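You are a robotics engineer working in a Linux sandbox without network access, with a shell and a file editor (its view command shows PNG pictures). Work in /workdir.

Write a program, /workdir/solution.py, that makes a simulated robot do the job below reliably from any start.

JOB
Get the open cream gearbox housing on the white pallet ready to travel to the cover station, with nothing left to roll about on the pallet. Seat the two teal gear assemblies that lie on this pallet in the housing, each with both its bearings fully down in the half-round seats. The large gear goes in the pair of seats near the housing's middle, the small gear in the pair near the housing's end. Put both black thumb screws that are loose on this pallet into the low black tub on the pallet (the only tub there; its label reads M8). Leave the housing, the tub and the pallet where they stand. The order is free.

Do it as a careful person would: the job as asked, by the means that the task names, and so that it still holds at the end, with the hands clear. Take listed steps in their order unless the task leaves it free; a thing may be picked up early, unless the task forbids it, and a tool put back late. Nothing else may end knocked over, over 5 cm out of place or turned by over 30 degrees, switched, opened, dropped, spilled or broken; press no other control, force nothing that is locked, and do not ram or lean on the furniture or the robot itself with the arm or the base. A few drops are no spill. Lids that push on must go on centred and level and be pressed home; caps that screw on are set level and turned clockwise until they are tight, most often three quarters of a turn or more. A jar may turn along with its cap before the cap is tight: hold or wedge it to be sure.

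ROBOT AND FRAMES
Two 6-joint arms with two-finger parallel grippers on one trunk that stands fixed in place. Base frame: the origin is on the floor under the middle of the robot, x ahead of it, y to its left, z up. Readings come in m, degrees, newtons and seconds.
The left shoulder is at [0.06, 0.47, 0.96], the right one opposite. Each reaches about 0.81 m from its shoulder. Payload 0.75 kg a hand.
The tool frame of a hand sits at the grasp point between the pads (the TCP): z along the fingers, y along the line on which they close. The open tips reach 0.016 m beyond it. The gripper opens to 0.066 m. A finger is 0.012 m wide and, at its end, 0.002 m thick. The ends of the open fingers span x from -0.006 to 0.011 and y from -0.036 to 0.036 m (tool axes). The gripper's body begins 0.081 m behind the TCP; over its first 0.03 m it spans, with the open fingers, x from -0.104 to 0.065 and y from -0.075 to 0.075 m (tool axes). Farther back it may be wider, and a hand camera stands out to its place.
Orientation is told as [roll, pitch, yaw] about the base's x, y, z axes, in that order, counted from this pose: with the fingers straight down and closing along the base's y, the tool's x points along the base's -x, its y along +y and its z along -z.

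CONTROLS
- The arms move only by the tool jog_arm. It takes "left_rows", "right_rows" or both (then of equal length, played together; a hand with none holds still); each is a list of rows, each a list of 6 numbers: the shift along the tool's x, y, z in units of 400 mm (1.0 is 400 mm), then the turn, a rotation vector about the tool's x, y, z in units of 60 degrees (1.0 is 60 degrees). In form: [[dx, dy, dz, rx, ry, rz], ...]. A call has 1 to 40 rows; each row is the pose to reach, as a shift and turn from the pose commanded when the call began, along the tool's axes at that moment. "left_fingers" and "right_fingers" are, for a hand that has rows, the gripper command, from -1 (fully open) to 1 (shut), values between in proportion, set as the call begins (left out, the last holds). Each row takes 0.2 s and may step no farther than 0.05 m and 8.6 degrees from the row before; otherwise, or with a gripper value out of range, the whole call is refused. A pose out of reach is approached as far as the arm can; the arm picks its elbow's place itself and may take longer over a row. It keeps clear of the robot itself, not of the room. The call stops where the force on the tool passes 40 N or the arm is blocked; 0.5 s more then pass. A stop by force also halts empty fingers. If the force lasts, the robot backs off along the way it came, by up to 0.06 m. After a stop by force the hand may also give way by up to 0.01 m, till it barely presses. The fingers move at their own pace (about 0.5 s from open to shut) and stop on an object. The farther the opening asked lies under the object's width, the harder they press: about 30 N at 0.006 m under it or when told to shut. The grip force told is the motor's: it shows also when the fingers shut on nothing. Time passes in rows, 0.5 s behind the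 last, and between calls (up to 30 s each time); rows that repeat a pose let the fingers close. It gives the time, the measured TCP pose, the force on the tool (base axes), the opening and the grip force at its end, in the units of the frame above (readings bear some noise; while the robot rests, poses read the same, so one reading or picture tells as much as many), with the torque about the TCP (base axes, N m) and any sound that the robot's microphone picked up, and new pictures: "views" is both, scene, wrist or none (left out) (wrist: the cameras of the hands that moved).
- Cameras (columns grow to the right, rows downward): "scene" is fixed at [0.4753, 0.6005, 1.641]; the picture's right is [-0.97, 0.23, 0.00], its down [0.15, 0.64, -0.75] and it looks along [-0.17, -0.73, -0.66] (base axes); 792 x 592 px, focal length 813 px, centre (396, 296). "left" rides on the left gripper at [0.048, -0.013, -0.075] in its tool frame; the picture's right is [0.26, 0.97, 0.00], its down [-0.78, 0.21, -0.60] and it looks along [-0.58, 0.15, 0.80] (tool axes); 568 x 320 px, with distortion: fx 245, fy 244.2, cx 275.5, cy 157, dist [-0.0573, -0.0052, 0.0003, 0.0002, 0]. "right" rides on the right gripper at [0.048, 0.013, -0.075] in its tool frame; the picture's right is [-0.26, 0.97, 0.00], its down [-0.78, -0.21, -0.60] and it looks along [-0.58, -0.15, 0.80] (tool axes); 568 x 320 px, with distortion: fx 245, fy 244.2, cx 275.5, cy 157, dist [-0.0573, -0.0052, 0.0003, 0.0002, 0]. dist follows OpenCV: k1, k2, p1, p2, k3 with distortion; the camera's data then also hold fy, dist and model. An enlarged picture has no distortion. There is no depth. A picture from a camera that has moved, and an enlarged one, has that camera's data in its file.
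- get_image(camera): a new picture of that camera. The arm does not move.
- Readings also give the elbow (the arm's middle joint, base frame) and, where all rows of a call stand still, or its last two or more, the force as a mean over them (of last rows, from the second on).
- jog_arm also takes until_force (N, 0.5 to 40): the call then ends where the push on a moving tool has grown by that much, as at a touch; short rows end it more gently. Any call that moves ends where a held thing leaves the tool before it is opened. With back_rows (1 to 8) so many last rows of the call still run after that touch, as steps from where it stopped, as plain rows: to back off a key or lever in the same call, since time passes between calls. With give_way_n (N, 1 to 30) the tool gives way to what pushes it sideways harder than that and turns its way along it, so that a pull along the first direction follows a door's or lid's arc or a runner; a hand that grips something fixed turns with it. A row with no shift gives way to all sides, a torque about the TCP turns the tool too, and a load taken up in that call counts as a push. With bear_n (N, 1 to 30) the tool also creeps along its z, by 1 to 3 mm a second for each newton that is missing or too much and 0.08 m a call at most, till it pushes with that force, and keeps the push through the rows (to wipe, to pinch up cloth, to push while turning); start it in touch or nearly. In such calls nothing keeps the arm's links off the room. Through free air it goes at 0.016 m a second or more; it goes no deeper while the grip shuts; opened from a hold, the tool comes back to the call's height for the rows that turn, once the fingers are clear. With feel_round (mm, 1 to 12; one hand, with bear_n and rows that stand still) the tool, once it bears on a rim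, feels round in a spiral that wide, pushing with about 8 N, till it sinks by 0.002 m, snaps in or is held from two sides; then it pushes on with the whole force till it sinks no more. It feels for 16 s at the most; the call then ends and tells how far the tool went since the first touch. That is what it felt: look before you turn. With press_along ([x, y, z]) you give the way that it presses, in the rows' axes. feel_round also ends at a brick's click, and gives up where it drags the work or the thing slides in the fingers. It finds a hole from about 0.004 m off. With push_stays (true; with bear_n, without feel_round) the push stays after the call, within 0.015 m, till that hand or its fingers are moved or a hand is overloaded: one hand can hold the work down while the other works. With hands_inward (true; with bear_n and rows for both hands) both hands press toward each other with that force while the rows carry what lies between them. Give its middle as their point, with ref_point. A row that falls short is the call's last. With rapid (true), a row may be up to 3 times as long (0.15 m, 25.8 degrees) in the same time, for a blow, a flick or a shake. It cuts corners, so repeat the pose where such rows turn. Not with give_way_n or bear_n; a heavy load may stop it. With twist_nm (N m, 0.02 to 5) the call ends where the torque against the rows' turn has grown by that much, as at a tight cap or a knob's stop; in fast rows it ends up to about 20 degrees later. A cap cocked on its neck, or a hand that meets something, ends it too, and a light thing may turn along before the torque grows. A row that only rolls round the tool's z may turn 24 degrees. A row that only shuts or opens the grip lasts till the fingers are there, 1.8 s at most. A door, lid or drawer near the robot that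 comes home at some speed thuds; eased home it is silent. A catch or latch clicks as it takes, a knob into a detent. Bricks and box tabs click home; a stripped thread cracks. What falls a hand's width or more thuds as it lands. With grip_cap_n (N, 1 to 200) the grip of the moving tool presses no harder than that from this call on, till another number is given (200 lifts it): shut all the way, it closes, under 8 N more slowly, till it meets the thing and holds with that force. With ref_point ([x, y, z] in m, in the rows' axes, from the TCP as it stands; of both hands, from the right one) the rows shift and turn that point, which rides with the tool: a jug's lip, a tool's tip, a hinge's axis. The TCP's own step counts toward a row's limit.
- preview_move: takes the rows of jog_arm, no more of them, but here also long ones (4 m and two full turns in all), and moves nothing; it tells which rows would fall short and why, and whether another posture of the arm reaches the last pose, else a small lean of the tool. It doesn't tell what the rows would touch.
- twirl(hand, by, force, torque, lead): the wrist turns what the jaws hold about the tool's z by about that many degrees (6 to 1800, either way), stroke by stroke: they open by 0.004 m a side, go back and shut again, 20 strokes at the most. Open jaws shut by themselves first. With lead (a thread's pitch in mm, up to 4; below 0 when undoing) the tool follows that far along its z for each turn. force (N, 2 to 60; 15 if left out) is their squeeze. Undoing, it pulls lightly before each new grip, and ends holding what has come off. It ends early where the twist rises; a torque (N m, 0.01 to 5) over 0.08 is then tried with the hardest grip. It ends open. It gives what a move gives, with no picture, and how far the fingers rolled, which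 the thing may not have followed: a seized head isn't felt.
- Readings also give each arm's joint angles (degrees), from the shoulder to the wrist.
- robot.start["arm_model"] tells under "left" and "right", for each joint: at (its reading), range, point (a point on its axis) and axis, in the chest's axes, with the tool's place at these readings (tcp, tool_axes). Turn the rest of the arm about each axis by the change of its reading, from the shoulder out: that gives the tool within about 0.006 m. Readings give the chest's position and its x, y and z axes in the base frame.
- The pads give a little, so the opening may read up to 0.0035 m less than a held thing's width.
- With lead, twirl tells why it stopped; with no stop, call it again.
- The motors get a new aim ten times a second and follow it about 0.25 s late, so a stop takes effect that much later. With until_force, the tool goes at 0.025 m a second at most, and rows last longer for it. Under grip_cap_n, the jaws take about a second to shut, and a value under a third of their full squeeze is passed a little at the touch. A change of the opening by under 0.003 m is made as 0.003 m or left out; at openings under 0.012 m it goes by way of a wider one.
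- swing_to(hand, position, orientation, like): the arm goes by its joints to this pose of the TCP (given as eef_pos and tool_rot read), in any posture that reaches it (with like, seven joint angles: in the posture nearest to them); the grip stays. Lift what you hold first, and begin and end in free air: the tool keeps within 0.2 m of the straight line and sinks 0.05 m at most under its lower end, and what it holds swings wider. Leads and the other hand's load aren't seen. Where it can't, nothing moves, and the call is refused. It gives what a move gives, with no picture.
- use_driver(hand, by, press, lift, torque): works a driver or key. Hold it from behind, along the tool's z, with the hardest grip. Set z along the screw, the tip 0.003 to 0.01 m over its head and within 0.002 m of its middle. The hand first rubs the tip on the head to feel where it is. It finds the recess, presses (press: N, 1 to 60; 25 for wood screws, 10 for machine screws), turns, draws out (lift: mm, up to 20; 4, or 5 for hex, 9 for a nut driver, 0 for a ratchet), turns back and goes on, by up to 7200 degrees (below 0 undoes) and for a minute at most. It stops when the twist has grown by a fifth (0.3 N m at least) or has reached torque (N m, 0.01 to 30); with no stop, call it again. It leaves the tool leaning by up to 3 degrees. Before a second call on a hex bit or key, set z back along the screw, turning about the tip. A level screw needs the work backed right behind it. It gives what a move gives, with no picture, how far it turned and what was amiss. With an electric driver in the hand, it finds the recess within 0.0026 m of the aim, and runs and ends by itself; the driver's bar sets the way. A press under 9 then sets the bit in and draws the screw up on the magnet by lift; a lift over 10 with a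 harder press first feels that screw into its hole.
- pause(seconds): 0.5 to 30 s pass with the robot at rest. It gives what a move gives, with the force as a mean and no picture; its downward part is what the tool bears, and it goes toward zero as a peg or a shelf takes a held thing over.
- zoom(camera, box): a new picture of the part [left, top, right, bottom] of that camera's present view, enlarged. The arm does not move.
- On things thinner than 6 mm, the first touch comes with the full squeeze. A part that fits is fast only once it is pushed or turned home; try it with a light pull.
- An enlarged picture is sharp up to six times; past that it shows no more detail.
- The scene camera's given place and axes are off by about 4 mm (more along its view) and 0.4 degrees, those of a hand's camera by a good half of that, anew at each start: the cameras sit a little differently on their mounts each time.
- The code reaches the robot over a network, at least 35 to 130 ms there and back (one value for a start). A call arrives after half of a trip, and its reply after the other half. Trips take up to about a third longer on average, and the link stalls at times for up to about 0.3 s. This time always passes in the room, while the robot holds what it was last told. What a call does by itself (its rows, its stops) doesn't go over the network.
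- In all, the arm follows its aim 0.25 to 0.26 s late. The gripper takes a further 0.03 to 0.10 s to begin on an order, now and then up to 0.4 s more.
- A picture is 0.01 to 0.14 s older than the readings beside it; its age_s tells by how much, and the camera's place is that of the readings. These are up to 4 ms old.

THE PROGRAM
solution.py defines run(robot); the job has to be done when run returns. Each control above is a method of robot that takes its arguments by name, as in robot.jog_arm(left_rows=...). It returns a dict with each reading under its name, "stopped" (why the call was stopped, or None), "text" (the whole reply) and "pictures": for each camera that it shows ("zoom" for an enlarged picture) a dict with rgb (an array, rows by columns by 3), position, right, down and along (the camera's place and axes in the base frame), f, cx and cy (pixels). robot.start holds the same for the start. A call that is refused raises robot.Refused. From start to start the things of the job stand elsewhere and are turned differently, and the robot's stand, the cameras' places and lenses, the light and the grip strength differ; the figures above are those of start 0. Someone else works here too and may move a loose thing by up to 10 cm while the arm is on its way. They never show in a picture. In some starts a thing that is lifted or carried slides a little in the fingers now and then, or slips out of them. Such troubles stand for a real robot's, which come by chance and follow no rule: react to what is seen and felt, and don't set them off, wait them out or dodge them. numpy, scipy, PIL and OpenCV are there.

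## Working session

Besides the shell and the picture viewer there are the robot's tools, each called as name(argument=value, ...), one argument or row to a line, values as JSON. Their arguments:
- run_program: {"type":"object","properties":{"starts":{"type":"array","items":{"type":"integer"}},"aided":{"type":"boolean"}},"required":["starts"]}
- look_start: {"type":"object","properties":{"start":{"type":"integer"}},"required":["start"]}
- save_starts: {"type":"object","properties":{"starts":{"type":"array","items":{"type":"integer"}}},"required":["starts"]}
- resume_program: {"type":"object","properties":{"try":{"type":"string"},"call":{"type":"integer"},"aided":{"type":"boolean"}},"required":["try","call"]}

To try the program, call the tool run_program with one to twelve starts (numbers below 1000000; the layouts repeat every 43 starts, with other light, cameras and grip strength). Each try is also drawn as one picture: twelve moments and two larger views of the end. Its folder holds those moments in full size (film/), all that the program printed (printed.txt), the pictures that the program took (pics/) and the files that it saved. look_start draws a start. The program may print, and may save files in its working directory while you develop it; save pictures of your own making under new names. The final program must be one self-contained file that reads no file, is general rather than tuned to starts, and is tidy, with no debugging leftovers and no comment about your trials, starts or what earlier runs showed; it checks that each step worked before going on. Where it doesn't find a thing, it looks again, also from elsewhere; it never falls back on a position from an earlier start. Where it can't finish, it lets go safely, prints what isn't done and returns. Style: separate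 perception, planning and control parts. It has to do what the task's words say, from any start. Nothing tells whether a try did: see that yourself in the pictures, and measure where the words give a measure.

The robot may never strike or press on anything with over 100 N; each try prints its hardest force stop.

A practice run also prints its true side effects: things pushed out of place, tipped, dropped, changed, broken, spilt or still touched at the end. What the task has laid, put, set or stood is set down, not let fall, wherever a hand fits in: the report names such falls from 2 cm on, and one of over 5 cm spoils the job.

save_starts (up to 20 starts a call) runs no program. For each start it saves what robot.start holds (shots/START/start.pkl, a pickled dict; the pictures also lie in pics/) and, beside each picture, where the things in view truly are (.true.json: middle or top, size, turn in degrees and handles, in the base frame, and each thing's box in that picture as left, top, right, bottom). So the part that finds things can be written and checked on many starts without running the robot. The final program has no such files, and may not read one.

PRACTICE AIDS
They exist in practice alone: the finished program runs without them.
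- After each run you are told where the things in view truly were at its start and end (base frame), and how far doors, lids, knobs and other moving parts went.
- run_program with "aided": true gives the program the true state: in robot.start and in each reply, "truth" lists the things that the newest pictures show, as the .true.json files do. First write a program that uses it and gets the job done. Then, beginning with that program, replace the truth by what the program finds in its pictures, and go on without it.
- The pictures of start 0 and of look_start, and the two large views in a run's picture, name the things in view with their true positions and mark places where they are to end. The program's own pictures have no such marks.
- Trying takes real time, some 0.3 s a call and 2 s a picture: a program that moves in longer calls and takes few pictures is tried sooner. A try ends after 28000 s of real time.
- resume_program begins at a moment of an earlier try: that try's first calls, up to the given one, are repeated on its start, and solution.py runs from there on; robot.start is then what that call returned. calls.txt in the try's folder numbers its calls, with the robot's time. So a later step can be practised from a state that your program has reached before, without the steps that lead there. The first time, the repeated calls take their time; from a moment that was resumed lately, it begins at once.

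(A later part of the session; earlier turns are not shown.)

```bash
cd /workdir && cat src/c_perception.py
```

```text
# ======================================================================================
# Perception
# ======================================================================================

def camera_pose(picture):
    """The reported pose of a picture's camera: x right, y down, z along the view."""
    return pose_of(picture["position"], axes_from(np.array(picture["along"]), np.array(picture["down"])))


class View:
    """An undistorted picture, with the pose of its camera."""
    BINS = 16

    def __init__(self, picture):
        self.rgb = picture["rgb"]
        self.height, self.width = self.rgb.shape[:2]
        self.focal, self.centre = picture["f"], np.array([picture["cx"], picture["cy"]]) - 0.5
        self.pose = camera_pose(picture)
        red, green, blue = cv2.split(cv2.GaussianBlur(self.rgb.astype(np.float32), (0, 0), 0.8))
        self.light = 0.4 * red + 0.4 * green + 0.2 * blue
        self.teal = np.clip((np.minimum(green, 1.25 * blue) - red) / (green + red + 25), 0, 0.35)
        level = cv2.GaussianBlur(self.light, (0, 0), 6) + 40
        self.gradients = [(cv2.Sobel(channel, cv2.CV_32F, 1, 0) / 8 * gain, cv2.Sobel(channel, cv2.CV_32F, 0, 1) / 8 * gain)
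                          for channel, gain in ((self.light, 1 / level), (self.teal, 2.5))]
        self._responses = {}
        self.offset, self.pivot = None, self.eye

    def mount(self, offset, carrier, place):
        """Put the camera at its place on a carrier whose reported pose is off by the offset."""
        carrier = offset.true(carrier)
        self.offset, self.pivot, self.pose = offset, carrier[:3, 3], carrier @ place
        return self

    def nudge(self, change):
        self.pose = changed(self.pose, change, self.pivot)
        self.pivot = self.pivot + change[:3]

    @property
    def eye(self):
        return self.pose[:3, 3]

    def project(self, points):
        local = (points - self.eye) @ self.pose[:3, :3]
        return self.centre + self.focal * local[..., :2] / np.maximum(local[..., 2:], 1e-3)

    def ray(self, pixels):
        flat = (np.asarray(pixels, float) - self.centre) / self.focal
        return unit(np.concatenate([flat, np.ones_like(flat[..., :1])], axis=-1) @ self.pose[:3, :3].T)

    def on_level(self, pixels, height):
        ray = self.ray(pixels)
        return self.eye + ray * (height - self.eye[2]) / np.minimum(ray[..., 2:], -1e-3)

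    def inside(self, pixels, margin=3):
        return np.all((pixels >= margin) & (pixels <= np.array([self.width, self.height]) - 1 - margin), axis=-1)

    @staticmethod
    def sample(image, pixels):
        pixels = np.asarray(pixels, np.float32)
        grid = pixels.reshape(len(pixels), -1, 2)
        return cv2.remap(image, grid, None, cv2.INTER_LINEAR, borderMode=cv2.BORDER_REPLICATE).reshape(pixels.shape[:-1])

    def response(self, channel, direction, either_way, slack):
        """How well each pixel lies near an edge that rises in one of BINS directions."""
        key = (channel, direction % (self.BINS // 2) if either_way else direction, either_way, slack)
        if key not in self._responses:
            angle = 2 * np.pi * direction / self.BINS
            gx, gy = self.gradients[channel]
            size = np.hypot(gx, gy) + 1e-6
            agreement = (gx * np.float32(np.cos(angle)) + gy * np.float32(np.sin(angle))) / size
            agreement = np.abs(agreement) if either_way else np.maximum(agreement, 0)
            value = agreement ** 6 * size ** 2 / (size ** 2 + 0.015 ** 2)
            value = cv2.dilate(value, np.ones((2 * slack - 1,) * 2, np.uint8))
            self._responses[key] = cv2.GaussianBlur(value, (0, 0), 0.7 * slack)
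        return self._responses[key]


def unobstructed(points, eye, bodies, margin):
    """Which points can be seen from the eye past the bodies, found by walking along each ray."""
    length = norm(eye - points)
    direction = (eye - points) / length[:, None]
    clear = np.ones(len(points), bool)
    for body in bodies:
        nearest = np.sum((body.position - points) * direction, axis=1)
        miss = norm(points + direction * nearest[:, None] - body.position)
        rays = np.flatnonzero(clear & (miss < body.shape.radius + margin))
        walked = np.maximum(2 * MM, nearest[rays] - body.shape.radius)
        end = np.minimum(length[rays], nearest[rays] + body.shape.radius)
        for _ in range(45):
            going = walked < end
            rays, walked, end = rays[going], walked[going], end[going]
            if not len(rays):
                break
            room = body.distance(points[rays] + direction[rays] * walked[:, None])
            hit = room < margin
            clear[rays[hit]] = False
            walked = np.where(hit, np.inf, walked + np.maximum(room - margin, 1.5 * MM))
    return clear


def visible_edges(view, body, others, margin=1.5 * MM):
    """The body's edges that neither it nor the other bodies hide."""
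    edges = body.shape.edges(apply(inverse(body.pose), view.eye))
    points = apply(body.pose, edges.point)
    keep = unobstructed(points, view.eye, [body], -0.15 * MM)
    keep[keep] = unobstructed(points[keep], view.eye, others, margin)
    return edges[keep]


def project_edges(view, pose, edges):
    """Pixels of the edges, and their normals in the picture, pointing up the expected slope."""
    pixels = view.project(apply(pose, edges.point))
    tangent = unit(view.project(apply(pose, edges.point + 1e-4 * edges.tangent)) - pixels)
    inward = view.project(apply(pose, edges.point + 1e-4 * edges.inward)) - pixels
    normal = tangent[:, ::-1] * (1, -1)
    flip = np.where(np.sum(normal * inward, axis=1) < 0, -1, 1) * np.where(edges.sign < 0, -1, 1)
    return pixels, normal * flip[:, None]


def slide_edges(view, pose, edges, reach, slack=2):
    """How well the edges match when slid over the picture by up to reach pixels each way."""
    pixels, normal = project_edges(view, pose, edges)
    direction = np.round(np.arctan2(normal[:, 1], normal[:, 0]) / (2 * np.pi) * View.BINS).astype(int) % View.BINS
    total = np.zeros((2 * reach + 1,) * 2, np.float32)
    for (u, v), channel, way, sign in zip(np.round(pixels).astype(int), edges.channel, direction, edges.sign):
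        u0, u1 = max(u - reach, 0), min(u + reach + 1, view.width)
        v0, v1 = max(v - reach, 0), min(v + reach + 1, view.height)
        if u0 < u1 and v0 < v1:
            patch = view.response(channel, way, sign == 0, slack)[v0:v1, u0:u1]
            total[v0 - v + reach:v1 - v + reach, u0 - u + reach:u1 - u + reach] += patch if sign else 0.6 * patch
    total /= max(len(edges), 1)
    _, score, _, place = cv2.minMaxLoc(total)
    return score, np.array(place, float) - reach


def match_edges(view, pose, edges, reach):
    """For each edge point: how far along its normal the picture's edge lies, and how strong it is."""
    pixels, normal = project_edges(view, pose, edges)
    offsets = np.arange(-reach - 0.5, reach + 0.6, 0.5)
    spots = pixels[:, None] + offsets[None, :, None] * normal[:, None]
    slope = np.zeros(spots.shape[:2])
    for channel, (gx, gy) in enumerate(view.gradients):
        these = edges.channel == channel
        if these.any():
            x, y = view.sample(gx, spots[these]), view.sample(gy, spots[these])
            rise = x * normal[these, :1] + y * normal[these, 1:]
            slope[these] = rise * (rise / (np.hypot(x, y) + 1e-6)) ** 4
    slope = np.where(edges.sign[:, None] == 0, np.abs(slope), slope)
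    before, here, after = slope[:, :-2], slope[:, 1:-1], slope[:, 2:]
    strength = np.where((here >= before) & (here > after) & (here > 0.004), here / (np.abs(here) + 0.02), 0)
    best = np.argmax(strength * np.exp(-0.5 * (offsets[1:-1] / (0.7 * reach)) ** 2), axis=1)
    row = np.arange(len(best))
    before, here, after = before[row, best], here[row, best], after[row, best]
    fine = 0.25 * (before - after) / np.minimum(before - 2 * here + after, -1e-9)
    return pixels, normal, offsets[1:-1][best] + np.clip(fine, -0.5, 0.5), strength[row, best] * view.inside(pixels)


class Fit:
    """A fitted pose, with the share of the edges in view that match and their number."""

    def __init__(self, pose, share=0.0, count=0, information=None):
        self.pose, self.share, self.count, self.information = pose, share, count, information
        self.evidence = count * (share - 0.5)


def fit_edges(view, body, others, covariance, prior=None, reaches=(5, 4, 3, 2.5, 2, 2, 1.5)):
    """Refine a body's pose on the picture's edges.

    covariance tells how far the pose may be from the prior: three shifts and three turns, base axes.
    """
    pose, prior = body.pose, body.pose if prior is None else prior
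    stiffness = np.linalg.inv(covariance)
    for step, reach in enumerate(reaches):
        if step % 3 == 0:
            edges = visible_edges(view, Body(body.shape, pose), others)
            edges = edges[view.inside(view.project(apply(pose, edges.point)))]
            if len(edges) < 8:
                return Fit(pose)
        pixels, normal, offset, strength = match_edges(view, pose, edges, reach)
        points = apply(pose, edges.point)
        pull = np.stack([np.sum((view.project(points + 1e-5 * axis) - pixels) * normal, axis=1) / 1e-5 for axis in (X, Y, Z)], axis=1)
        jacobian = np.hstack([pull, np.cross(points - pose[:3, 3], pull)])
        back, change = difference(pose, prior), np.zeros(6)
        for _ in range(4):
            weight = strength / (1 + ((offset - jacobian @ change) / (0.4 * reach)) ** 2) ** 2
            information = jacobian.T @ (weight[:, None] * jacobian) + stiffness
            change = np.linalg.solve(information, jacobian.T @ (weight * offset) + stiffness @ back)
        pose = changed(pose, change)
    matched = (strength > 0.25) & (np.abs(offset - jacobian @ change) < 1.0)
    return Fit(pose, matched.mean(), int(matched.sum()), information - stiffness)


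def fit_near(view, body, others, covariance, reach, spins=(0.0,), depths=(1.0,)):
    """Fit a body that may show up to reach pixels from where it is expected, and turned in the picture."""
    edges = visible_edges(view, body, others)
    edges = edges[view.inside(view.project(apply(body.pose, edges.point)), -reach)]
    if len(edges) < 8:
        return Fit(body.pose)
    edges = edges[::1 + len(edges) // 220]
    pivot = apply(body.pose, edges.point.mean(axis=0))
    sight, tries = pivot - view.eye, []
    for spin, depth in itertools.product(spins, depths):
        pose = shifted(turned(body.pose, spin * unit(sight), pivot), (depth - 1) * sight)
        score, slide = slide_edges(view, pose, edges, reach)
        tries.append((score, turned(pose, turn_onto(sight, view.ray(view.project(pivot) + slide)), view.eye)))
    tries.sort(key=lambda t: -t[0])
    fits = [fit_edges(view, Body(body.shape, pose), others, covariance, body.pose) for _, pose in tries[:3]]
    return max(fits, key=lambda fit: fit.share * fit.count)


def spread_of(shift, turn):
    """A covariance from standard deviations in mm and degrees, one for all axes or one for each."""
    return np.diag(np.concatenate([np.broadcast_to(shift, 3) * MM, np.broadcast_to(turn, 3) * DEG]) ** 2)


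def fit_expected(view, body, others, covariance):
    """Fit a body within the room that the covariance leaves it; None if too little of it is in view."""
    edges = visible_edges(view, body, others)
    points = apply(body.pose, edges.point)
    points = points[view.inside(view.project(points))]
    if len(points) < 25:
        return None
    middle = points.mean(axis=0)
    sight, distance = unit(middle - view.eye), norm(middle - view.eye)
    carry = np.hstack([np.eye(3), np.cross(middle - body.position, np.eye(3))])
    shift = carry @ covariance @ carry.T
    along = np.sqrt(sight @ shift @ sight)
    across = np.sqrt(max(np.trace(shift) - along ** 2, 0))
    spin = np.sqrt(sight @ covariance[3:, 3:] @ sight)
    size = view.focal * np.sqrt(np.mean(norm(points - middle) ** 2)) / distance

    def steps(deviation):
        count = min(int(2 * deviation * size / 5 + 0.5), 2)
        return np.arange(-count, count + 1) * 2 * deviation / (count + 0.5)

    reach = int(np.clip(2.5 * view.focal * across / distance, 10, 70))
    return fit_near(view, body, others, covariance, reach, steps(spin), 1 + steps(along / distance))


class Offset:
    """How far the true pose of a hand or of the scene camera lies from the reported one."""

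    def __init__(self):
        self.change = np.zeros(6)

    def true(self, pose):
        return changed(pose, self.change)

    def reported(self, pose):
        return changed(pose, -self.change)

    def nudge(self, change):
        self.change = self.change + change


class Belief:
    """A Kalman filter over the poses of the things and the offsets of the cameras that see them."""

    def __init__(self):
        self.members, self.covariance = [], np.zeros((0, 0))

    def slot(self, member):
        start = 6 * self.members.index(member)
        return slice(start, start + 6)

    def add(self, member, covariance):
        self.members.append(member)
        self.covariance = np.pad(self.covariance, (0, 6))
        self.loosen(member, covariance)

    def remove(self, member):
        slot = self.slot(member)
        self.covariance = np.delete(np.delete(self.covariance, slot, 0), slot, 1)
        self.members.remove(member)

    def loosen(self, member, covariance):
        self.covariance[self.slot(member), self.slot(member)] += covariance

    def _sighting(self, view, body):
        """How the pose in which the view shows the body depends on the members, and its covariance."""
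        model = np.zeros((6, len(self.covariance)))
        model[:, self.slot(body)], model[:, self.slot(view.offset)] = np.eye(6), -np.eye(6)
        model[:3, self.slot(view.offset)][:, 3:] = -np.cross(body.position - view.pivot, np.eye(3))
        return model, model @ self.covariance @ model.T + spread_of(0.4, 0.25)

    def expected(self, view, body):
        return self._sighting(view, body)[1]

    def update(self, view, body, fit):
        model, expected = self._sighting(view, body)
        gain = self.covariance @ model.T @ np.linalg.inv(expected)
        left = np.linalg.inv(np.linalg.inv(expected) + fit.information)
        change = gain @ difference(body.pose, fit.pose)
        self.covariance -= gain @ (expected - left) @ gain.T
        for member in self.members:
            member.nudge(change[self.slot(member)])
        view.nudge(change[self.slot(view.offset)])


def convincing(fit, body, covariance):
    """Whether a fit rests on enough matching edges, and lies within the room that the covariance leaves."""
    if fit is None or fit.evidence < 8:
        return False
    change = difference(body.pose, fit.pose)
    return change @ np.linalg.solve(covariance, change) < 30


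class World:
    """The things on the pallet, as far as they are known."""

    def __init__(self):
        self.belief, self.things = Belief(), []

    def add(self, body, covariance):
        self.things.append(body)
        self.belief.add(body, covariance)

    def remove(self, body):
        self.things.remove(body)
        self.belief.remove(body)

    def all(self, shape):
        return [body for body in self.things if body.shape is shape]

    def one(self, shape):
        return next(iter(self.all(shape)), None)

    def others(self, body):
        return [other for other in self.things if other is not body]

    def observe(self, view, screens):
        """Learn from the things that the view shows about where they are expected, the clearest first; returns them."""
        seen, pending = [], self.things
        while True:
            spreads = {body: self.belief.expected(view, body) for body in pending}
            fits = {body: fit_expected(view, body, screens + self.others(body), spreads[body]) for body in pending}
            good = [body for body in pending if convincing(fits[body], body, spreads[body])]
            if not good:
                return seen
            seen.append(max(good, key=lambda body: fits[body].evidence))
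            self.belief.update(view, seen[-1], fits[seen[-1]])
            pending = [body for body in pending if fits[body] and body not in seen]
```

```bash
cd /workdir && cat src/d_planning.py
```

```text
# ======================================================================================
# Planning
# ======================================================================================

DOWN = np.diag([-1.0, 1.0, -1.0])  # the tool's axes with the fingers straight down
CAMERA = np.array([48, 0, -75]) * MM  # about where a hand's camera sits in the tool frame
EASY_REACH = 28 * MM  # with this much reach to spare the arm moves freely
RELAY_COST = 12.0  # what it counts against a plan to hand a thing on by setting it down


def penalty(spare, scale):
    """A cost that is 1 where what is to spare equals the scale, and endless where nothing is."""
    return np.where(spare > 0, (scale / np.maximum(spare, 1e-9)) ** 2, np.inf)


class Arm:
    """An arm with its elbow up and a ball wrist. Poses are true ones, unless named reported."""

    def __init__(self, name, model, chest):
        point = np.array(model["point"])
        self.name, self.offset = name, Offset()
        self.shoulder = chest + point[1]
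        self.upper, self.fore = norm(point[3] - point[1]), norm(point[5] - point[3])
        self.hand = norm(np.array(model["tcp"]) - point[5])
        self.pitch_limit, self.roll_limit = model["range"][5][1] * DEG, model["range"][6][1] * DEG

    def to_wrist(self, reported):
        return reported[..., :3, 3] - self.hand * reported[..., :3, 2] - self.shoulder

    def links(self, reported):
        """The upper arm and the forearm as vectors, and the axes of the elbow and of the wrist's pitch."""
        line = self.to_wrist(reported)
        length, line = np.minimum(norm(line), self.upper + self.fore - 2 * MM), unit(line)
        hinge = unit(np.cross(Z, line))
        along = (self.upper ** 2 + length ** 2 - self.fore ** 2) / (2 * length)
        upper = times(along, line) + times(np.sqrt(np.maximum(self.upper ** 2 - along ** 2, 0)), np.cross(line, hinge))
        fore = times(length, line) - upper
        return upper, fore, hinge, unit(np.cross(fore, reported[..., :3, 2]))

    def jacobian(self, reported):
        upper, fore, hinge, pitch_axis = self.links(reported)
        hand = self.hand * reported[:3, 2]
        axes = np.array([Z, hinge, hinge, unit(fore), pitch_axis, unit(hand)])
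        levers = np.array([upper + fore + hand] * 2 + [fore + hand] + [hand] * 3)
        return np.hstack([np.cross(axes, levers), axes]).T

    def spare(self, tool):
        """How much farther the arm could stretch."""
        return self.upper + self.fore - norm(self.to_wrist(self.offset.reported(tool)))

    def strain(self, tool):
        """A cost that grows without bound as the arm nears its reach or a joint its end."""
        reported = self.offset.reported(tool)
        _, fore, hinge, pitch_axis = self.links(reported)
        twist, pitch, roll = np.arccos(np.clip([dot(hinge, pitch_axis), dot(unit(fore), reported[..., :3, 2]),
                                                dot(pitch_axis, reported[..., :3, 1])], -1, 1))
        spare_angle = np.minimum.reduce([self.pitch_limit - pitch, pitch - 10 * DEG, self.roll_limit - roll, 120 * DEG - twist])
        return penalty(self.spare(tool) - 4 * MM, 20 * MM) + penalty(spare_angle - 2 * DEG, 8 * DEG)

    def within_reach(self, tool, spare=9 * MM):
        """The pose, drawn level towards the shoulder if it is too far out."""
        line = self.to_wrist(self.offset.reported(tool))
        level = line * (1, 1, 0)
        limit = np.sqrt(np.maximum((self.upper + self.fore - spare) ** 2 - line[..., 2] ** 2, 0.01))
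        return shifted(tool, -times(np.maximum(norm(level) - limit, 0), unit(level)))

    def heading(self, position):
        return np.arctan2(position[..., 1] - self.shoulder[1], position[..., 0] - self.shoulder[0])

    def posed(self, position, lean=(0, 0, 0), twist=0.0):
        """The tool pointing down, twisted away from the arm's own plane, then leant by a rotation vector."""
        return pose_of(position, rotation(lean) @ rotation(times(self.heading(position) + twist, Z)) @ DOWN)

    def attitude(self, tool):
        """The position, the lean and the twist of a pose, as posed takes them."""
        lean = turn_onto(-Z, tool[:3, 2])
        twist = yaw_of(rotation(-self.heading(tool[:3, 3]) * Z) @ rotation(-lean) @ tool[:3, :3] @ DOWN)
        return np.concatenate([tool[:3, 3], lean, [twist]])

    def glide(self, start, end, step):
        """Poses along a straight line, turning the way that keeps the last joint off its ends."""
        first, last = self.attitude(start), self.attitude(end)
        length = max(norm((last - first)[:3]), 0.25 * norm((last - first)[3:]))
        path = np.linspace(first, last, 2 + int(length / step))[1:]
        spare = np.clip(min(self.spare(start), self.spare(end)), 7 * MM, EASY_REACH) - MM
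        return list(self.within_reach(self.posed(path[:, :3], path[:, 3:6], path[:, 6]), spare)[:-1]) + [end]

    def raised(self, tool, rise):
        """The pose higher up, and drawn in as it rises if it is near full stretch."""
        if rise <= 0:
            return tool
        return self.within_reach(shifted(tool, rise * Z), np.clip(self.spare(tool) + 0.3 * (rise - 30 * MM), 9 * MM, EASY_REACH))


def clearance(points, bodies, enough=40 * MM):
    """The least room between the points and the bodies or the pallet."""
    room = min(enough, points[:, 2].min() - PALLET_TOP)
    for body in bodies:
        near = points[norm(points - body.position) < body.shape.radius + room]
        if len(near) and room > 0:
            room = min(room, body.distance(near).min())
    return room


def hand_points(gap):
    return np.vstack([finger_points(gap), HAND_SURFACE])


def backed(tool, distance):
    return shifted(tool, -distance * tool[:3, 2])


def viewpoint(tool):
    """A pose above the given one from which the camera sees that place past the fingertips."""
    return shifted(tool, 65 * MM * Z - 45 * MM * unit(tool[:3, 0] * (1, 1, 0)))


def plan_route(arm, start, goal, points, obstacles, margin=25 * MM):
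    """Corners of the lowest path up, across and down on which the points, given in the tool frame, stay clear."""
    ends = [(end[:3, 3], clearance(apply(end, points), obstacles)) for end in (start, goal)]
    best, most = None, -np.inf
    for height in np.arange(min(start[2, 3], goal[2, 3]), PALLET_TOP + 0.26, 15 * MM):
        corners = [arm.raised(end, height - end[2, 3]) for end in (start, goal)] + [goal]
        spare = np.inf
        for pose in itertools.chain(*(arm.glide(a, b, 12 * MM) for a, b in zip([start] + corners, corners))):
            wanted = min([margin] + [room + 0.15 * norm(pose[:3, 3] - position) - 2 * MM for position, room in ends])
            spare = min(spare, clearance(apply(pose, points), obstacles) - wanted)
            if spare <= most:
                break
        else:
            best, most = corners, spare
            if spare >= 0:
                break
    return best


class Grip:
    """A tool pose for taking or leaving a body, with the body's pose in the shut hand."""

    def __init__(self, tool, hold, opening, cost):
        self.tool, self.hold, self.opening, self.cost = tool, hold, opening, cost


def best_grip(arm, tools, holds, openings, costs, obstacles, headroom=0.0, load=None, wanted_room=7 * MM):
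    """The cheapest of these grips, counting the arm's strain, the camera's slant and the room left."""
    strain = arm.strain(tools)
    if headroom:
        strain = np.maximum(strain, 0.5 * arm.strain(shifted(tools, headroom * Z)))
    costs = costs + strain + 2 * (1 + rotate(tools[:, :3, :3], unit(TIPS - CAMERA))[:, 2])
    holds, openings = np.broadcast_to(holds, tools.shape), np.broadcast_to(openings, costs.shape)
    points = {opening: hand_points(opening) for opening in set(openings)}
    best, least = None, 60.0
    for index in np.argsort(costs):
        if costs[index] >= least:
            break
        tool, room = tools[index], np.inf
        checks = [(0, finger_points(openings[index]))] + [(back, points[openings[index]]) for back in (0, 20 * MM, 45 * MM)]
        for back, some in checks + ([] if load is None else [(0, load)]):
            room = min(room, clearance(apply(backed(tool, back), some), obstacles) + (5 * MM if some is load else back / 10))
            cost = costs[index] + penalty(room, wanted_room)
            if cost >= least:
                break
        else:
            best, least = Grip(tool, holds[index], openings[index], cost), cost
    return best


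def turning_cost(tools, present):
    """A cost for turning the hand away from the way it points now."""
    if present is None:
        return 0.0
    return 10 * (3 - np.einsum("nij,ij->n", tools[:, :3, :3], present[:3, :3]))


def plan_gear_grip(arm, gear, obstacles, present=None):
    """A grip on the two faces of the wheel, with the hand leant about the shaft.

    A swivelled hand reaches farther; the gear then turns on the spot as the fingers shut.
    """
    side, lean, follow, swivel = grid((1, -1), np.arange(-66, 67, 3) * DEG, (0.3, 0.65, 1.0), np.arange(-32, 33, 4) * DEG)
    shape, shaft = gear.shape, gear.pose[:3, 0]
    up = unit(Z - shaft[2] * shaft)
    axes = axes_from(rotation(times(lean, shaft)) @ -up, times(side, shaft))
    lever = rotation(times(follow * lean, shaft)) @ up * min(shape.hub_radius + 9 * MM, shape.wheel_radius - 7.5 * MM)
    square = pose_of(gear.position + lever - axes @ TIPS, axes)
    tools = turned(square, times(swivel, Z), gear.position + lever)
    costs = (swivel / (12 * DEG)) ** 2 + 0.5 * (norm(lever[:, :2]) / (15 * MM)) ** 2 + 0.3 * (1 - follow) ** 2
    openings = np.where(np.abs(swivel) > 2 * DEG, FULL_GAP, 52 * MM)
    return best_grip(arm, tools, inverse(square) @ gear.pose, openings, costs + turning_cost(tools, present), obstacles,
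                     headroom=28 * MM * (gear.position[2] > PALLET_TOP + 60 * MM))


def plan_gear_rest(arm, shape, hold, place, obstacles, present=None):
    """A tool pose that brings a held gear to a place, either end first and rolled about its shaft."""
    end, roll = grid((0, np.pi), np.arange(0, 360, 3) * DEG)
    tools = place @ pose_of(axes=rotation(times(end, Z)) @ rotation(times(roll, X))) @ inverse(hold)
    tools = tools[tools[:, 2, 2] < -0.35]
    costs = 0.5 * (norm((apply(tools, TIPS) - place[:3, 3])[:, :2]) / (15 * MM)) ** 2 + turning_cost(tools, present)
    return best_grip(arm, tools, hold, shape.grip_width + 12 * MM, costs, obstacles, headroom=28 * MM)


def plan_screw_grip(arm, screw, obstacles, present=None):
    """A grip across the knob, with the line between the fingers level."""
    axis = screw.pose[:3, 0]
    headings = np.arange(0, 360, 10) * DEG if abs(axis[2]) > 0.8 else np.arctan2(axis[0], -axis[1]) + np.array([0, np.pi])
    heading, lean, openings = grid(headings, np.arange(-65, 66, 5) * DEG, (46 * MM, 34 * MM))
    closing = rotation(times(heading, Z)) @ X
    axes = axes_from(rotation(times(lean, closing)) @ -Z, closing)
    tips = screw.position + 6 * MM * axes[:, :, 2]
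    tips[:, 2] = np.maximum(tips[:, 2], PALLET_TOP + (3 + 5 * np.abs(np.sin(lean))) * MM)
    tools = pose_of(tips - axes @ TIPS, axes)
    costs = 0.3 * lean ** 2 + 0.6 * (openings < 40 * MM) + turning_cost(tools, present)
    return best_grip(arm, tools, inverse(tools) @ screw.pose, openings, costs, obstacles)


def plan_screw_rest(arm, hold, spots, obstacles, present=None):
    """A tool pose that brings a held screw as low over one of the spots as the hand has room for."""
    way, lean, flip, spot, lift = grid(np.arange(-45, 46, 15) * DEG, np.arange(0, 67, 6) * DEG, (1, -1),
                                       range(len(spots)), np.arange(3, 35, 6) * MM)
    closing = rotation(times(arm.heading(spots.mean(axis=0)) + way, Z)) @ Y
    axes = axes_from(rotation(times(-lean, closing)) @ -Z, times(flip, closing))
    screw = apply(hold, SCREW.surface)
    lowest = (axes[:, 2] @ np.vstack([screw[::3], TIPS + 5 * MM * X, TIPS - 5 * MM * X]).T).min(axis=1)
    tools = pose_of(spots[spot] - (axes @ hold[:3, 3]) * (1, 1, 0) + times(lift - lowest, Z), axes)
    fall = apply(tools, apply(hold, -8 * MM * X))[:, 2] - spots[spot, 2] - 8 * MM
    costs = (fall / (18 * MM)) ** 2 + penalty(44 * MM - fall, 4 * MM) + 0.2 * lean ** 2 + turning_cost(tools, present)
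    return best_grip(arm, tools, hold, 28 * MM, costs, obstacles, headroom=15 * MM, load=screw, wanted_room=11 * MM)


def plan_grip(arm, body, obstacles, present=None):
    return (plan_screw_grip if body.shape is SCREW else plan_gear_grip)(arm, body, obstacles, present)


class Berth:
    """A pose for a gear to rest in, given in the frame of the body that the hand sights it by."""

    def __init__(self, anchor, local):
        self.anchor, self.local = anchor, local

    @property
    def pose(self):
        return self.anchor.pose @ self.local

    def plan(self, arm, shape, hold, obstacles, present=None):
        return plan_gear_rest(arm, shape, hold, self.pose, obstacles, present)

    def outcome(self, rest):
        return self.pose

    def bearing_misses(self, gear_pose):
        """Where the two bearings are, from where they would be in the berth, in its frame."""
        bearings = apply(inverse(self.pose) @ gear_pose, BEARINGS)
        return bearings - BEARINGS * np.sign(bearings[1, 0] - bearings[0, 0])

    def holds(self, gear_pose, tolerance=(4, 3, 2.5)):
        return bool(np.all(np.abs(self.bearing_misses(gear_pose)) < np.array(tolerance) * MM))


class Floor:
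    """Spots for a screw to be set down on, given in the frame of the body that the hand sights them by."""

    def __init__(self, anchor, local):
        self.anchor, self.local = anchor, local

    def plan(self, arm, shape, hold, obstacles, present=None):
        return plan_screw_rest(arm, hold, apply(self.anchor.pose, self.local), obstacles, present)

    def outcome(self, rest):
        level = apply(self.anchor.pose, self.local)[:, 2].mean()
        return pose_of((rest.tool @ rest.hold)[:3, 3] * (1, 1, 0) + (level + SCREW.rest_height) * Z, UPRIGHT)


def seat_of(housing, shape):
    return Berth(housing, pose_of(HOUSING.seat(shape.name)))


def floor_of(tub):
    x, y = grid(np.arange(-45, 46, 15) * MM, np.arange(-26, 27, 13) * MM)
    return Floor(tub, np.stack([x, y, np.full_like(x, TUB.floor)], axis=1))


def place_of(body, anchor):
    """The place that a body is in now, for putting it back."""
    if body.shape is SCREW:
        return Floor(anchor, apply(inverse(anchor.pose), [[*body.position[:2], PALLET_TOP]]))
    return Berth(anchor, inverse(anchor.pose) @ body.pose)


def free_spots(things, anchor, landmarks):
    """Places for a screw on the pallet: clear of the things, and between landmarks known to be on it."""
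    x, y = grid(*(np.arange(low, high, 25 * MM) for low, high in zip(landmarks.min(axis=0), landmarks.max(axis=0))))
    planes = ConvexHull(landmarks).equations
    spots = np.stack([x, y, np.full_like(x, PALLET_TOP)], axis=1)
    spots = spots[(spots[:, :2] @ planes[:, :2].T + planes[:, 2]).max(axis=1) < -20 * MM]
    room = np.min([body.distance(spots + rise * Z) for body in things for rise in (10 * MM, 45 * MM, 70 * MM)], axis=0)
    return [Floor(anchor, apply(inverse(anchor.pose), [spot])) for spot in spots[room > 24 * MM]]


class Transfer:
    """One arm taking a body to a place."""

    def __init__(self, arm, body, place, obstacles):
        self.arm, self.body, self.place = arm, body, place
        grip = plan_grip(arm, body, obstacles)
        self.rest = grip and place.plan(arm, body.shape, grip.hold, obstacles)
        self.cost = grip.cost + self.rest.cost if self.rest else np.inf


def plan_transfer(arms, body, place, stopovers, obstacles):
    """The next transfer on the body's cheapest way to the place, if need be by a stopover for the other arm."""
    best = min((Transfer(arm, body, place, obstacles) for arm in arms), key=lambda transfer: transfer.cost)
    for (first, second), stopover in itertools.product(itertools.permutations(arms), stopovers):
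        if best.cost < RELAY_COST + 4:
            break
        transfer = Transfer(first, body, stopover, obstacles)
        transfer.cost += RELAY_COST
        if transfer.cost < best.cost:
            transfer.cost += Transfer(second, Body(body.shape, stopover.outcome(transfer.rest)), place, obstacles).cost
            best = min(best, transfer, key=lambda transfer: transfer.cost)
    return best


def plan_seating(arms, housing, gears, things):
    """The next transfer for each loose gear; its cost counts what seating the other one after it will take."""
    transfers = []
    for gear in gears:
        seat, others = seat_of(housing, gear.shape), [body for body in things if body is not gear]
        stopovers = [seat_of(housing, LARGE_GEAR)] if gear.shape is SMALL_GEAR else []
        stopovers = [stopover for stopover in stopovers if not any(stopover.holds(body.pose, (9, 9, 30)) for body in things)]
        transfers.append(plan_transfer(arms, gear, seat, stopovers, others))
        for later in gears:
            if later is not gear:
                obstacles = [body for body in others if body is not later] + [Body(gear.shape, seat.pose)]
                transfers[-1].cost += min(plan_transfer(arms, later, seat_of(housing, later.shape), [], obstacles).cost, 200)
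    return transfers
```

```bash
cd /workdir && cat src/e_control.py src/f_job.py
```

```text
# ======================================================================================
# Control
# ======================================================================================

class Setback(Exception):
    """A step did not work out. The job takes stock and goes on from there."""


class Friction:
    """How far beyond its goal each joint must be aimed, turning back or forth; learnt while moving."""
    LIMITS = np.array([[-0.45, -3.2, -1.8, -0.7, -1.6, -0.7], [0.45, 1.0, 1.3, 0.7, 0.6, 0.7]]) * DEG

    def __init__(self):
        self.needed = np.array([[-0.15, -1.5, -0.7, -0.3, -0.5, -0.3], [0.15, 0.5, 0.5, 0.3, 0.1, 0.3]]) * DEG
        self.forget()

    def forget(self):
        self.lag = self.lead = self.run = np.zeros(6)

    def advance(self, turns):
        """The lead to give the joints after they are asked to turn by this much more."""
        missing = np.where(turns > 0, self.needed[1], self.needed[0]) - self.lead
        most = np.where(missing * turns > 0, 8, 0.3) * np.abs(turns)
        self.lead = self.lead + np.clip(missing, -most, most)
        self.run = np.where(self.run * turns > 0, self.run, 0) + turns
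        return self.lead

    def learn(self, short):
        """Take note of how far the joints came to rest short of their goal."""
        way, asked = np.sign(self.run), np.abs(self.run)
        moved = asked - short * way
        dragged, stuck = (moved > 0.25 * DEG) & (asked > 0.4 * DEG), (moved < 0.35 * asked) & (asked > 0.08 * DEG)
        self.lag = np.clip(self.lead + short, *self.LIMITS)
        self.needed[(way > 0)[dragged].astype(int), dragged] = self.lag[dragged]
        self.lead, self.run = self.lag + 0.15 * DEG * way * stuck, np.zeros(6)


class Hand:
    """Moves one arm by its readings, and keeps what its fingers hold."""
    PICTURE_BOX = [50, 0, 510, 259]
    ROWS = 24

    def __init__(self, robot, name):
        self.robot, self.name = robot, name
        self.arm = Arm(name, robot.start["arm_model"][name], np.array(robot.start["chest position"]))
        self.friction = Friction()
        self._read(robot.start)
        self.mount = inverse(self.reported) @ camera_pose(robot.start["pictures"][name])
        self.mount_shifts = []
        self.load = None  # the held body, its pose being in the tool frame

    def _read(self, reply):
        axes = Rotation.from_euler("xyz", reply[self.name + "_tool_rot"], degrees=True).as_matrix() @ DOWN
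        self.reported = pose_of(reply[self.name + "_eef_pos"], axes)
        self.gap = reply[self.name + "_finger_gap"]

    @property
    def tool(self):
        return self.arm.offset.true(self.reported)

    @property
    def held(self):
        return Body(self.load.shape, self.tool @ self.load.pose)

    def view(self):
        """A picture from the hand's camera, placed where the fingertips show that camera to sit."""
        view = View(self.robot.zoom(camera=self.name, box=self.PICTURE_BOX)["pictures"]["zoom"])
        self.reported = view.pose @ inverse(self.mount)
        if self.load is None and len(self.mount_shifts) < 7:
            fit = fit_near(view, Body(Fingertips(self.gap), self.reported), [], spread_of(3, 0.25), 14)
            if fit.share > 0.75:
                self.mount_shifts.append(apply(inverse(fit.pose), view.eye) - self.mount[:3, 3])
        shift = np.median(self.mount_shifts, axis=0) if self.mount_shifts else 0
        return view.mount(self.arm.offset, self.reported, shifted(self.mount, shift))

    def _jog(self, origin, aims, opening):
        """Pass the arm's aim from the origin through these poses; False if the arm was stopped."""
        steps = np.reshape([difference(origin, aim) for aim in aims], (-1, 2, 3))
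        order = {self.name + "_rows": (steps @ origin[:3, :3] / [[0.4], [60 * DEG]]).reshape(-1, 6).tolist()}
        if opening is not None:
            order[self.name + "_fingers"] = float(np.clip(1 - 2 * opening / FULL_GAP, -1, 1))
        reply = self.robot.jog_arm(**order)
        self._read(reply)
        if reply["stopped"]:
            self.friction.forget()
        if self.load and self.gap < 2 * MM:
            name, self.load = self.load.shape.name, None
            raise Setback(f"the {name} has slipped out of the fingers")
        return not reply["stopped"]

    def set_fingers(self, opening):
        self._jog(self.reported, [self.reported], opening)

    def _follow(self, poses, opening):
        """Pass through poses that lie close together; False if the arm was stopped."""
        previous = self.reported
        aims = [changed(previous, self.arm.jacobian(previous) @ self.friction.lag)]
        for pose in map(self.arm.offset.reported, poses):
            jacobian = self.arm.jacobian(pose)
            lead = self.friction.advance(np.linalg.solve(jacobian, difference(previous, pose)))
            step = difference(aims[-1], changed(pose, jacobian @ lead))
            count = 1 + int(max(norm(step[:3]) / 0.045, norm(step[3:]) / (7.5 * DEG)))
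            aims += [changed(aims[-1], step * (index + 1) / count) for index in range(count)]
            previous = pose
        aims += aims[-1:] * (len(aims) > 4)
        for first in range(1, len(aims), self.ROWS):
            if not self._jog(aims[first - 1], aims[first:first + self.ROWS], opening):
                return False
        self.friction.learn(np.linalg.solve(jacobian, difference(self.reported, previous)))
        return True

    def go(self, corners, step=8 * MM, opening=None):
        """Move along straight lines. Near full stretch friction reads as force, so a stop there is passed over."""
        path = [pose for start, end in zip([self.tool] + corners, corners) for pose in self.arm.glide(start, end, step)]
        for _ in range(8):
            if self._follow(path, opening):
                return
            if self.arm.spare(self.tool) > 45 * MM:
                break
            ahead = min(1 + np.argmin([norm(difference(self.tool, pose) * [1, 1, 1, 0.25, 0.25, 0.25]) for pose in path]), len(path) - 1)
            path = self.arm.glide(self.tool, path[ahead], step) + path[ahead + 1:]
        raise Setback(f"the {self.name} hand was stopped on its way")

    def miss(self, goal):
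        """How far the fingertips are from where they would be at the goal."""
        return apply(goal, TIPS) - apply(self.tool, TIPS)

    def settle(self, goal, tolerance, tries=4):
        """Correct until the fingertips are within the tolerance, in mm for each base axis, of their goal."""
        for attempt in range(tries + 1):
            if np.all(np.abs(self.miss(goal)) < np.array(tolerance) * MM) and norm(difference(self.tool, goal)[3:]) < 1.5 * DEG:
                return True
            if attempt < tries:
                self.go([goal])
        return False

    def rise(self, height):
        goal = self.arm.within_reach(shifted(self.tool, height * Z))
        self.settle(goal, (5, 5, 4), 3)


# ======================================================================================
# The job
# ======================================================================================

class Job:
    """Takes stock of the pallet, moves one thing, and so on until nothing is left to do."""
    MOST_STEPS = 14

    def __init__(self, robot):
        self.robot, self.world = robot, World()
        self.hands = [Hand(robot, name) for name in ("left", "right")]
        self.last_look = {hand: hand.reported for hand in self.hands}
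        self.scene_offset = Offset()
        self.world.belief.add(self.scene_offset, spread_of(5, 0.5))
        for hand in self.hands:
            self.world.belief.add(hand.arm.offset, spread_of(8, 2.5))

    # ---- Looking

    def look(self, hand):
        """Look through the hand's camera; returns the things seen, with the hand's load if it shows."""
        view = hand.view()
        moved = difference(self.last_look[hand], hand.reported)
        far, self.last_look[hand] = norm(moved[:3]) + 0.15 * norm(moved[3:]), hand.reported
        self.world.belief.loosen(hand.arm.offset, spread_of(min(0.3 + 40 * far, 7), min(0.1 + 8 * far, 2.5)))
        screens, seen = finger_bodies(hand.tool, hand.gap), []
        if hand.load:
            for spread in (spread_of(3, 4), spread_of(10, 12))[:1 if hand.load.shape is SCREW else 2]:
                fit = fit_expected(view, hand.held, screens, spread)
                if convincing(fit, hand.held, spread):
                    hand.load.pose = inverse(hand.tool) @ fit.pose
                    seen.append(hand.load)
                    break
            screens.append(hand.held)
        return seen + self.world.observe(view, screens)

    # ---- Moving

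    def travel(self, hand, goal, opening=None):
        points = hand_points(opening or hand.gap)
        if hand.load:
            points = np.vstack([points, apply(hand.load.pose, hand.load.shape.surface)])
        corners = plan_route(hand.arm, hand.tool, hand.arm.within_reach(goal), points, self.world.things)
        hand.go(corners, 22 * MM if norm(hand.miss(goal)) > 70 * MM else 9 * MM, opening)

    def park(self, hand):
        goal = hand.arm.posed(hand.arm.shoulder + [0.16, np.sign(hand.arm.shoulder[1]) * 0.12, 0.17])
        if norm(hand.miss(goal)) > 30 * MM:
            self.travel(hand, goal)

    # ---- Taking and putting

    def take(self, hand, body):
        def plan(present):
            grip = plan_grip(hand.arm, body, self.world.others(body), present)
            if grip is None:
                raise Setback(f"there is no room to take the {body.shape.name}")
            return grip

        def sight():
            if body not in self.look(hand):
                self.world.remove(body)
                raise Setback(f"the {body.shape.name} is not where it was")

        grip = plan(None)
        for back in (75 * MM, 35 * MM):
            self.travel(hand, backed(grip.tool, back), grip.opening)
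            sight()
            grip = plan(hand.tool)
        if norm(hand.miss(backed(grip.tool, 35 * MM))) > 14 * MM:
            self.travel(hand, backed(grip.tool, 35 * MM), grip.opening)
        hand.go([backed(grip.tool, 7 * MM)], opening=grip.opening)
        hand.settle(grip.tool, (2, 2, 2), 3)
        relative = inverse(body.pose) @ grip.tool
        sight()
        hand.settle(body.pose @ relative, (2.5, 2.5, 2.5), 2)
        hand.set_fingers(0)
        if not -4.5 * MM < hand.gap - body.shape.grip_width < 1.5 * MM:
            self.let_go(hand, grip.opening)
            raise Setback(f"the fingers did not shut squarely on the {body.shape.name}")
        self.world.remove(body)
        hand.load = Body(body.shape, inverse(hand.tool) @ body.pose @ relative @ grip.hold)
        self.look(hand)
        hand.rise(28 * MM)
        self.look(hand)

    def let_go(self, hand, opening):
        hand.load = None
        hand.set_fingers(opening)
        hand.rise(14 * MM)

    def plan_rest(self, hand, place, present=None):
        rest = place.plan(hand.arm, hand.load.shape, hand.load.pose, self.world.things, present)
        if rest is None:
            raise Setback(f"there is no room to set the {hand.load.shape.name} down")
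        return rest

    def put_gear(self, hand, berth):
        rest = self.plan_rest(hand, berth)
        self.travel(hand, shifted(rest.tool, (hand.load.shape.wheel_radius + 25 * MM) * Z))
        self.look(hand)
        for _ in range(4):
            rest = self.plan_rest(hand, berth, hand.tool)
            hand.go([hand.arm.within_reach(shifted(rest.tool, 38 * MM * Z))])
            seen = self.look(hand)
            if hand.load not in seen or berth.anchor not in seen:
                continue
            rest = self.plan_rest(hand, berth, hand.tool)
            for height, tries in ((28, 4), (19, 3), (10, 3), (0, 1)):
                hand.settle(shifted(rest.tool, height * MM * Z), (0.9, 1.6, 3), tries)
                if hand.miss(rest.tool)[2] < -(height + 7) * MM:
                    break
            else:
                hand.go([shifted(rest.tool, -3 * MM * Z)])
            self.look(hand)
            if berth.holds(hand.held.pose, (4, 4, 4)):
                break
            hand.rise(38 * MM + hand.miss(rest.tool)[2])
        else:
            raise Setback(f"the {hand.load.shape.name} would not go down")
        gear = hand.held
        self.world.add(gear, spread_of(2, 2))
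        self.let_go(hand, rest.opening)
        self.travel(hand, backed(hand.tool, 45 * MM))
        self.look(hand)

    def put_screw(self, hand, floor):
        rest = self.plan_rest(hand, floor)
        self.travel(hand, viewpoint(rest.tool))
        if floor.anchor not in self.look(hand):
            raise Setback(f"the {floor.anchor.shape.name} is not where it was")
        rest = self.plan_rest(hand, floor, hand.tool)
        self.travel(hand, hand.arm.raised(rest.tool, 35 * MM))
        self.look(hand)
        rest = self.plan_rest(hand, floor, hand.tool)
        hand.go([hand.arm.raised(rest.tool, 14 * MM)])
        hand.settle(hand.arm.raised(rest.tool, 7 * MM), (3, 3, 5), 2)
        hand.settle(rest.tool, (3, 3, 2.5), 2)
        self.world.add(Body(SCREW, floor.outcome(rest)), spread_of(10, 60))
        self.let_go(hand, rest.opening)
        self.travel(hand, viewpoint(rest.tool))
        self.look(hand)

    def put(self, hand, place):
        (self.put_screw if hand.load.shape is SCREW else self.put_gear)(hand, place)

    def carry_out(self, transfer):
        hand = next(hand for hand in self.hands if hand.arm is transfer.arm)
        try:
            self.take(hand, transfer.body)
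            self.put(hand, transfer.place)
        except Setback as setback:
            print(f"Setback: {setback}.")
            if hand.load:
                self.put(hand, place_of(transfer.body, self.world.one(HOUSING)))

    # ---- What is left to do

    def loose_screws(self):
        tub = self.world.one(TUB)
        return [screw for screw in self.world.all(SCREW) if not TUB.contains(apply(inverse(tub.pose), screw.position))]

    def loose_gears(self):
        housing = self.world.one(HOUSING)
        return [gear for shape in GEARS for gear in self.world.all(shape) if not seat_of(housing, shape).holds(gear.pose)]

    def next_transfer(self):
        """Screws come first, while one that falls into the housing can still be fetched out."""
        arms, world = [hand.arm for hand in self.hands], self.world
        housing = world.one(HOUSING)
        transfers = [plan_transfer(arms, screw, floor_of(world.one(TUB)), [], world.others(screw)) for screw in self.loose_screws()]
        if not any(np.isfinite(transfer.cost) for transfer in transfers):
            transfers = plan_seating(arms, housing, self.loose_gears(), world.things)
        return min((transfer for transfer in transfers if np.isfinite(transfer.cost)), key=lambda transfer: transfer.cost, default=None)

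    def work(self):
        for _ in range(self.MOST_STEPS):
            try:
                self.take_stock()
                transfer = self.next_transfer()
                if transfer is None:
                    return
                self.carry_out(transfer)
            except Setback as setback:
                print(f"Setback: {setback}.")


def run(robot):
    Job(robot).work()
```

```bash
cd /workdir && cat dev/log.py dev/aid.py dev/lib.py dev/build.py
```

```text
# ---------------- dev logging
import pickle, time
np.set_printoptions(precision=1,suppress=True,linewidth=200)
S6=np.array([1000]*3+[1/DEG]*3); REC=[]; MOVES=[]; ST={'n':0,'truth':{},'t':0,'calls':0,'pic':0}
def P(*a):
    with open('log.txt','a') as f: print(*a,file=f)
_print=print
def print(*a,**k):
    _print(*a,**k)
    if 'file' not in k: P('!!',*a)
def _wrap(cls,name,after=None,before=None):
    f=getattr(cls,name)
    def g(self,*a,**k):
        b=before(self,*a,**k) if before else None
        r=f(self,*a,**k)
        if after: after(self,r,b,*a,**k)
        return r
    setattr(cls,name,g)
def _rd(self,r,b,reply):
    ST['t']=reply['time_s']; ST['reply']=reply; ST['calls']+=1
    if reply.get('stopped'): P('  STOP',reply['stopped'][:110],'spare %.0f'%(1000*self.arm.spare(self.tool)) if hasattr(self,'reported') else '')
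_wrap(Hand,'_read',_rd)
def _mv(self,r,b,poses,opening):
    MOVES.append((self.name,b[0],self.arm.offset.reported(poses[-1]),self.reported,b[1],self.friction.lag.copy(),self.friction.needed.copy(),len(poses),self.load and self.load.shape.name))
    P('  mv%3d'%len(poses),'miss',-self.miss(poses[-1])*1000,'%.1fdeg'%(norm(difference(self.tool,poses[-1])[3:])/DEG),'|F|%2.0f'%norm(np.array(ST['reply'][self.name+'_ft_force'])),'sp%.0f'%(1000*self.arm.spare(self.tool)),'gap %.1f'%(self.gap*1000))
_wrap(Hand,'_follow',_mv,lambda self,*a:(self.reported,self.friction.lag.copy()))
def _vw(self,r,b): ST['view']=r; ST['fits']=[]
_wrap(Hand,'view',_vw)
_conv=convincing
def convincing(fit,body,cov):
    r=_conv(fit,body,cov)
    if fit is not None and 'fits' in ST: ST['fits'].append((body,fit,r,difference(body.pose,fit.pose)))
    return r
def annotate(v,bodies,screens,text,scale=1.5):
    im=cv2.resize(v.rgb[...,::-1],None,fx=scale,fy=scale)
    for b in bodies:
        e=visible_edges(v,b,screens+[o for o in bodies if o is not b])
        if len(e):
            px,n,off,st=match_edges(v,b.pose,e,2)
            for p,o,t in zip(px,off,st):
                if abs(p).max()<5000: cv2.circle(im,tuple(int(x) for x in ((p+.5)*scale-.5)*16),16,(0,200,0) if t>.25 and abs(o)<1 else (0,0,255),-1,cv2.LINE_AA,4)
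    cv2.putText(im,'%d %s'%(ST['n'],text),(4,18),0,.6,(0,255,255),2); cv2.imwrite('v%02d.jpg'%ST['n'],im); ST['n']+=1
def _lk(self,seen,b,hand,*a,**k):
    v=ST['view']; last={}
    for body,fit,ok,d in ST['fits']:
        key=body if body in self.world.things else 'load'; last[key]=(body,fit,ok,d)
    msg=' | '.join('%s%s%s %.2f/%d %s'%('' if ok else '-','*'*(key=='load'),body.shape.name[:5],fit.share,fit.count,d[:3]*1000) for key,(body,fit,ok,d) in last.items())
    P('look',ST['n'],'t%.0f'%ST['t'],msg,' off',hand.arm.offset.change*S6,'%.1fs'%(time.process_time()-b))
    REC.append(dict(n=ST['n'],hand=hand.name,reported=hand.reported,gap=hand.gap,offset=hand.arm.offset.change.copy(),cov=self.world.belief.covariance[self.world.belief.slot(hand.arm.offset)][:,self.world.belief.slot(hand.arm.offset)],
        load=hand.load and (hand.load.shape.name,hand.load.pose),things=[(t.shape.name,t.pose,t in seen) for t in self.world.things],cam=v.pose,rgb=cv2.imencode('.png',v.rgb)[1],focal=v.focal,centre=v.centre))
    annotate(v,self.world.things+([hand.held] if hand.load else []),finger_bodies(hand.tool,hand.gap),ST.get('step',''))
_wrap(Job,'look',_lk,lambda *a,**k:time.process_time())
def _step(name):
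    def f(self,hand,what,*a):
        ST['step']=name+' '+(hand.load or what).shape.name; P('==',ST['step'],hand.name,'t%.0f'%ST['t'])
    _wrap(Job,name,None,f)
for _n in('take','put_gear','put_screw'): _step(_n)
def _pr(self,g,b,hand,place,*a):
    P('  rest %.1f'%g.cost,hand.arm.attitude(g.tool)[3:]/DEG,(g.tool@g.hold)[:3,3]*1000,'sp%.0f'%(1000*hand.arm.spare(g.tool)),place.bearing_misses(hand.held.pose).ravel()*1000 if isinstance(place,Berth) else '')
_wrap(Job,'plan_rest',_pr)
def _hl(self,r,b,pose,tolerance=None):
    m=self.bearing_misses(pose)
    if abs(m).max()<.04 and tolerance!=(9,9,30): P('  bearings',m.ravel()*1000,r)
_wrap(Berth,'holds',_hl)
_run=run
def run(robot):
    try: _run(robot)
    finally:
        pickle.dump((REC,MOVES),open('rec.pkl','wb')); P('end t%.0f calls %d cpu %.0f'%(ST['t'],ST['calls'],time.process_time()))


# ---------------- aided survey
def _bodies(things):
    B=[]
    for t in things:
        n=t['name']
        if 'centre' not in t or t['centre'][1]<-.4 or 'yaw' not in t: continue
        c=np.array(t['centre']); y=t['yaw']*DEG
        if n=='gearbox housing': B.append(Body(HOUSING,flat_pose(c+[0,0,.039],y+np.pi)))
        if n=='large gear assembly': B.append(Body(LARGE_GEAR,flat_pose(c,y)))
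        if n=='small gear assembly': B.append(Body(SMALL_GEAR,flat_pose(c,y+np.pi)))
        if n=='parts tub': B.append(Body(TUB,flat_pose(c-[0,0,.026],y)))
        if n=='thumb screw':
            B.append(Body(SCREW,pose_of(c+[0,0,.0115],UPRIGHT)))
            if t['tilt']>30: P('truth',t)
    return B
def take_stock(self):
    for h in self.hands[::-1]: self.park(h)
    v=View(self.robot.start['pictures']['scene'])
    px=v.project(np.array([[x,y,z] for x in(.25,.8) for y in(-.25,.38) for z in(.92,1.0)]))
    lo=np.maximum(px.min(0),0); hi=np.minimum(px.max(0),[792,592])
    r=self.robot.zoom(camera='scene',box=[int(x) for x in(*lo,*hi)])
    T=_bodies(self.robot.get_image(camera='scene')['truth'])
    first=not self.world.things
    if first: T+=[b for b in _bodies(self.robot.start['truth']) if all(norm(b.position-t.position)>.001 for t in T)]
    for b in T:
        known=self.world.all(b.shape)
        if len(known)<(2 if b.shape is SCREW else 1) and all(norm(k.position-b.position)>.035 for k in known):
            self.world.add(b,spread_of((1,1,.5) if b.shape is HOUSING else (3,3,.5),(.3,.3,1.5)))
        elif known: P('truth-belief',b.shape.name,(b.position-min(known,key=lambda k:norm(k.position-b.position)).position)*1000)
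Job.take_stock=take_stock
import build as _b, pickle, json, sys, time
open('/workdir/dev/_all.py','w').write(_b.source())
from _all import *
from mont import mont
np.set_printoptions(precision=2,suppress=True,linewidth=160)
def loadpic(p):
    c=json.load(open(p+'.json')); c={k:(np.array(v) if isinstance(v,list) else v) for k,v in c.items()}
    c['rgb']=cv2.imread(p+'.png')[...,::-1].copy(); return c
def canvas(view,s=1): return cv2.resize(view.rgb[...,::-1],None,fx=s,fy=s,interpolation=cv2.INTER_CUBIC)
def draw(im,view,body,others=(),col=None):
    s=im.shape[1]/view.width
    e=visible_edges(view,body,list(others))
    if not len(e): return im
    px,n,off,st=match_edges(view,body.pose,e,2)
    for p,o,t in zip(px,off,st):
        if abs(p).max()<5000: cv2.circle(im,tuple(int(x) for x in ((p+.5)*s-.5)*16),16,col or ((0,200,0) if t>.25 and abs(o)<1 else (0,0,255)),-1,cv2.LINE_AA,4)
    return im
def label(im,t,y=16): cv2.putText(im,t,(4,y),0,.5,(0,0,0),3); cv2.putText(im,t,(4,y),0,.5,(0,255,255),1); return im
UP=rotation(-90*DEG*Y)
def bodies_from_truth(things):
    B={'screws':[]}
    for t in things:
        n=t['name']
        if 'centre' not in t or t['centre'][1]<-.4 or 'yaw' not in t: continue
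        c=np.array(t['centre']); y=t['yaw']*DEG
        if n=='gearbox housing': B['housing']=Body(HOUSING,flat_pose(c+[0,0,.039],y+np.pi))
        if n=='large gear assembly': B['large']=Body(LARGE_GEAR,flat_pose(c,y))
        if n=='small gear assembly': B['small']=Body(SMALL_GEAR,flat_pose(c,y+np.pi))
        if n=='parts tub': B['tub']=Body(TUB,flat_pose(c-[0,0,.026],y))
        if n=='thumb screw': B['screws'].append(Body(SCREW,pose_of(c+[0,0,.0115],UP)))
    return B
def allb(B): return [v for k,v in B.items() if k!='screws']+B['screws']
import glob,sys
def source(extra=()):
    return ''.join(open(f).read() for f in sorted(glob.glob('/workdir/src/*.py'))+list(extra))
if __name__=='__main__':
    open('/workdir/solution.py','w').write(source(sys.argv[1:]))
```

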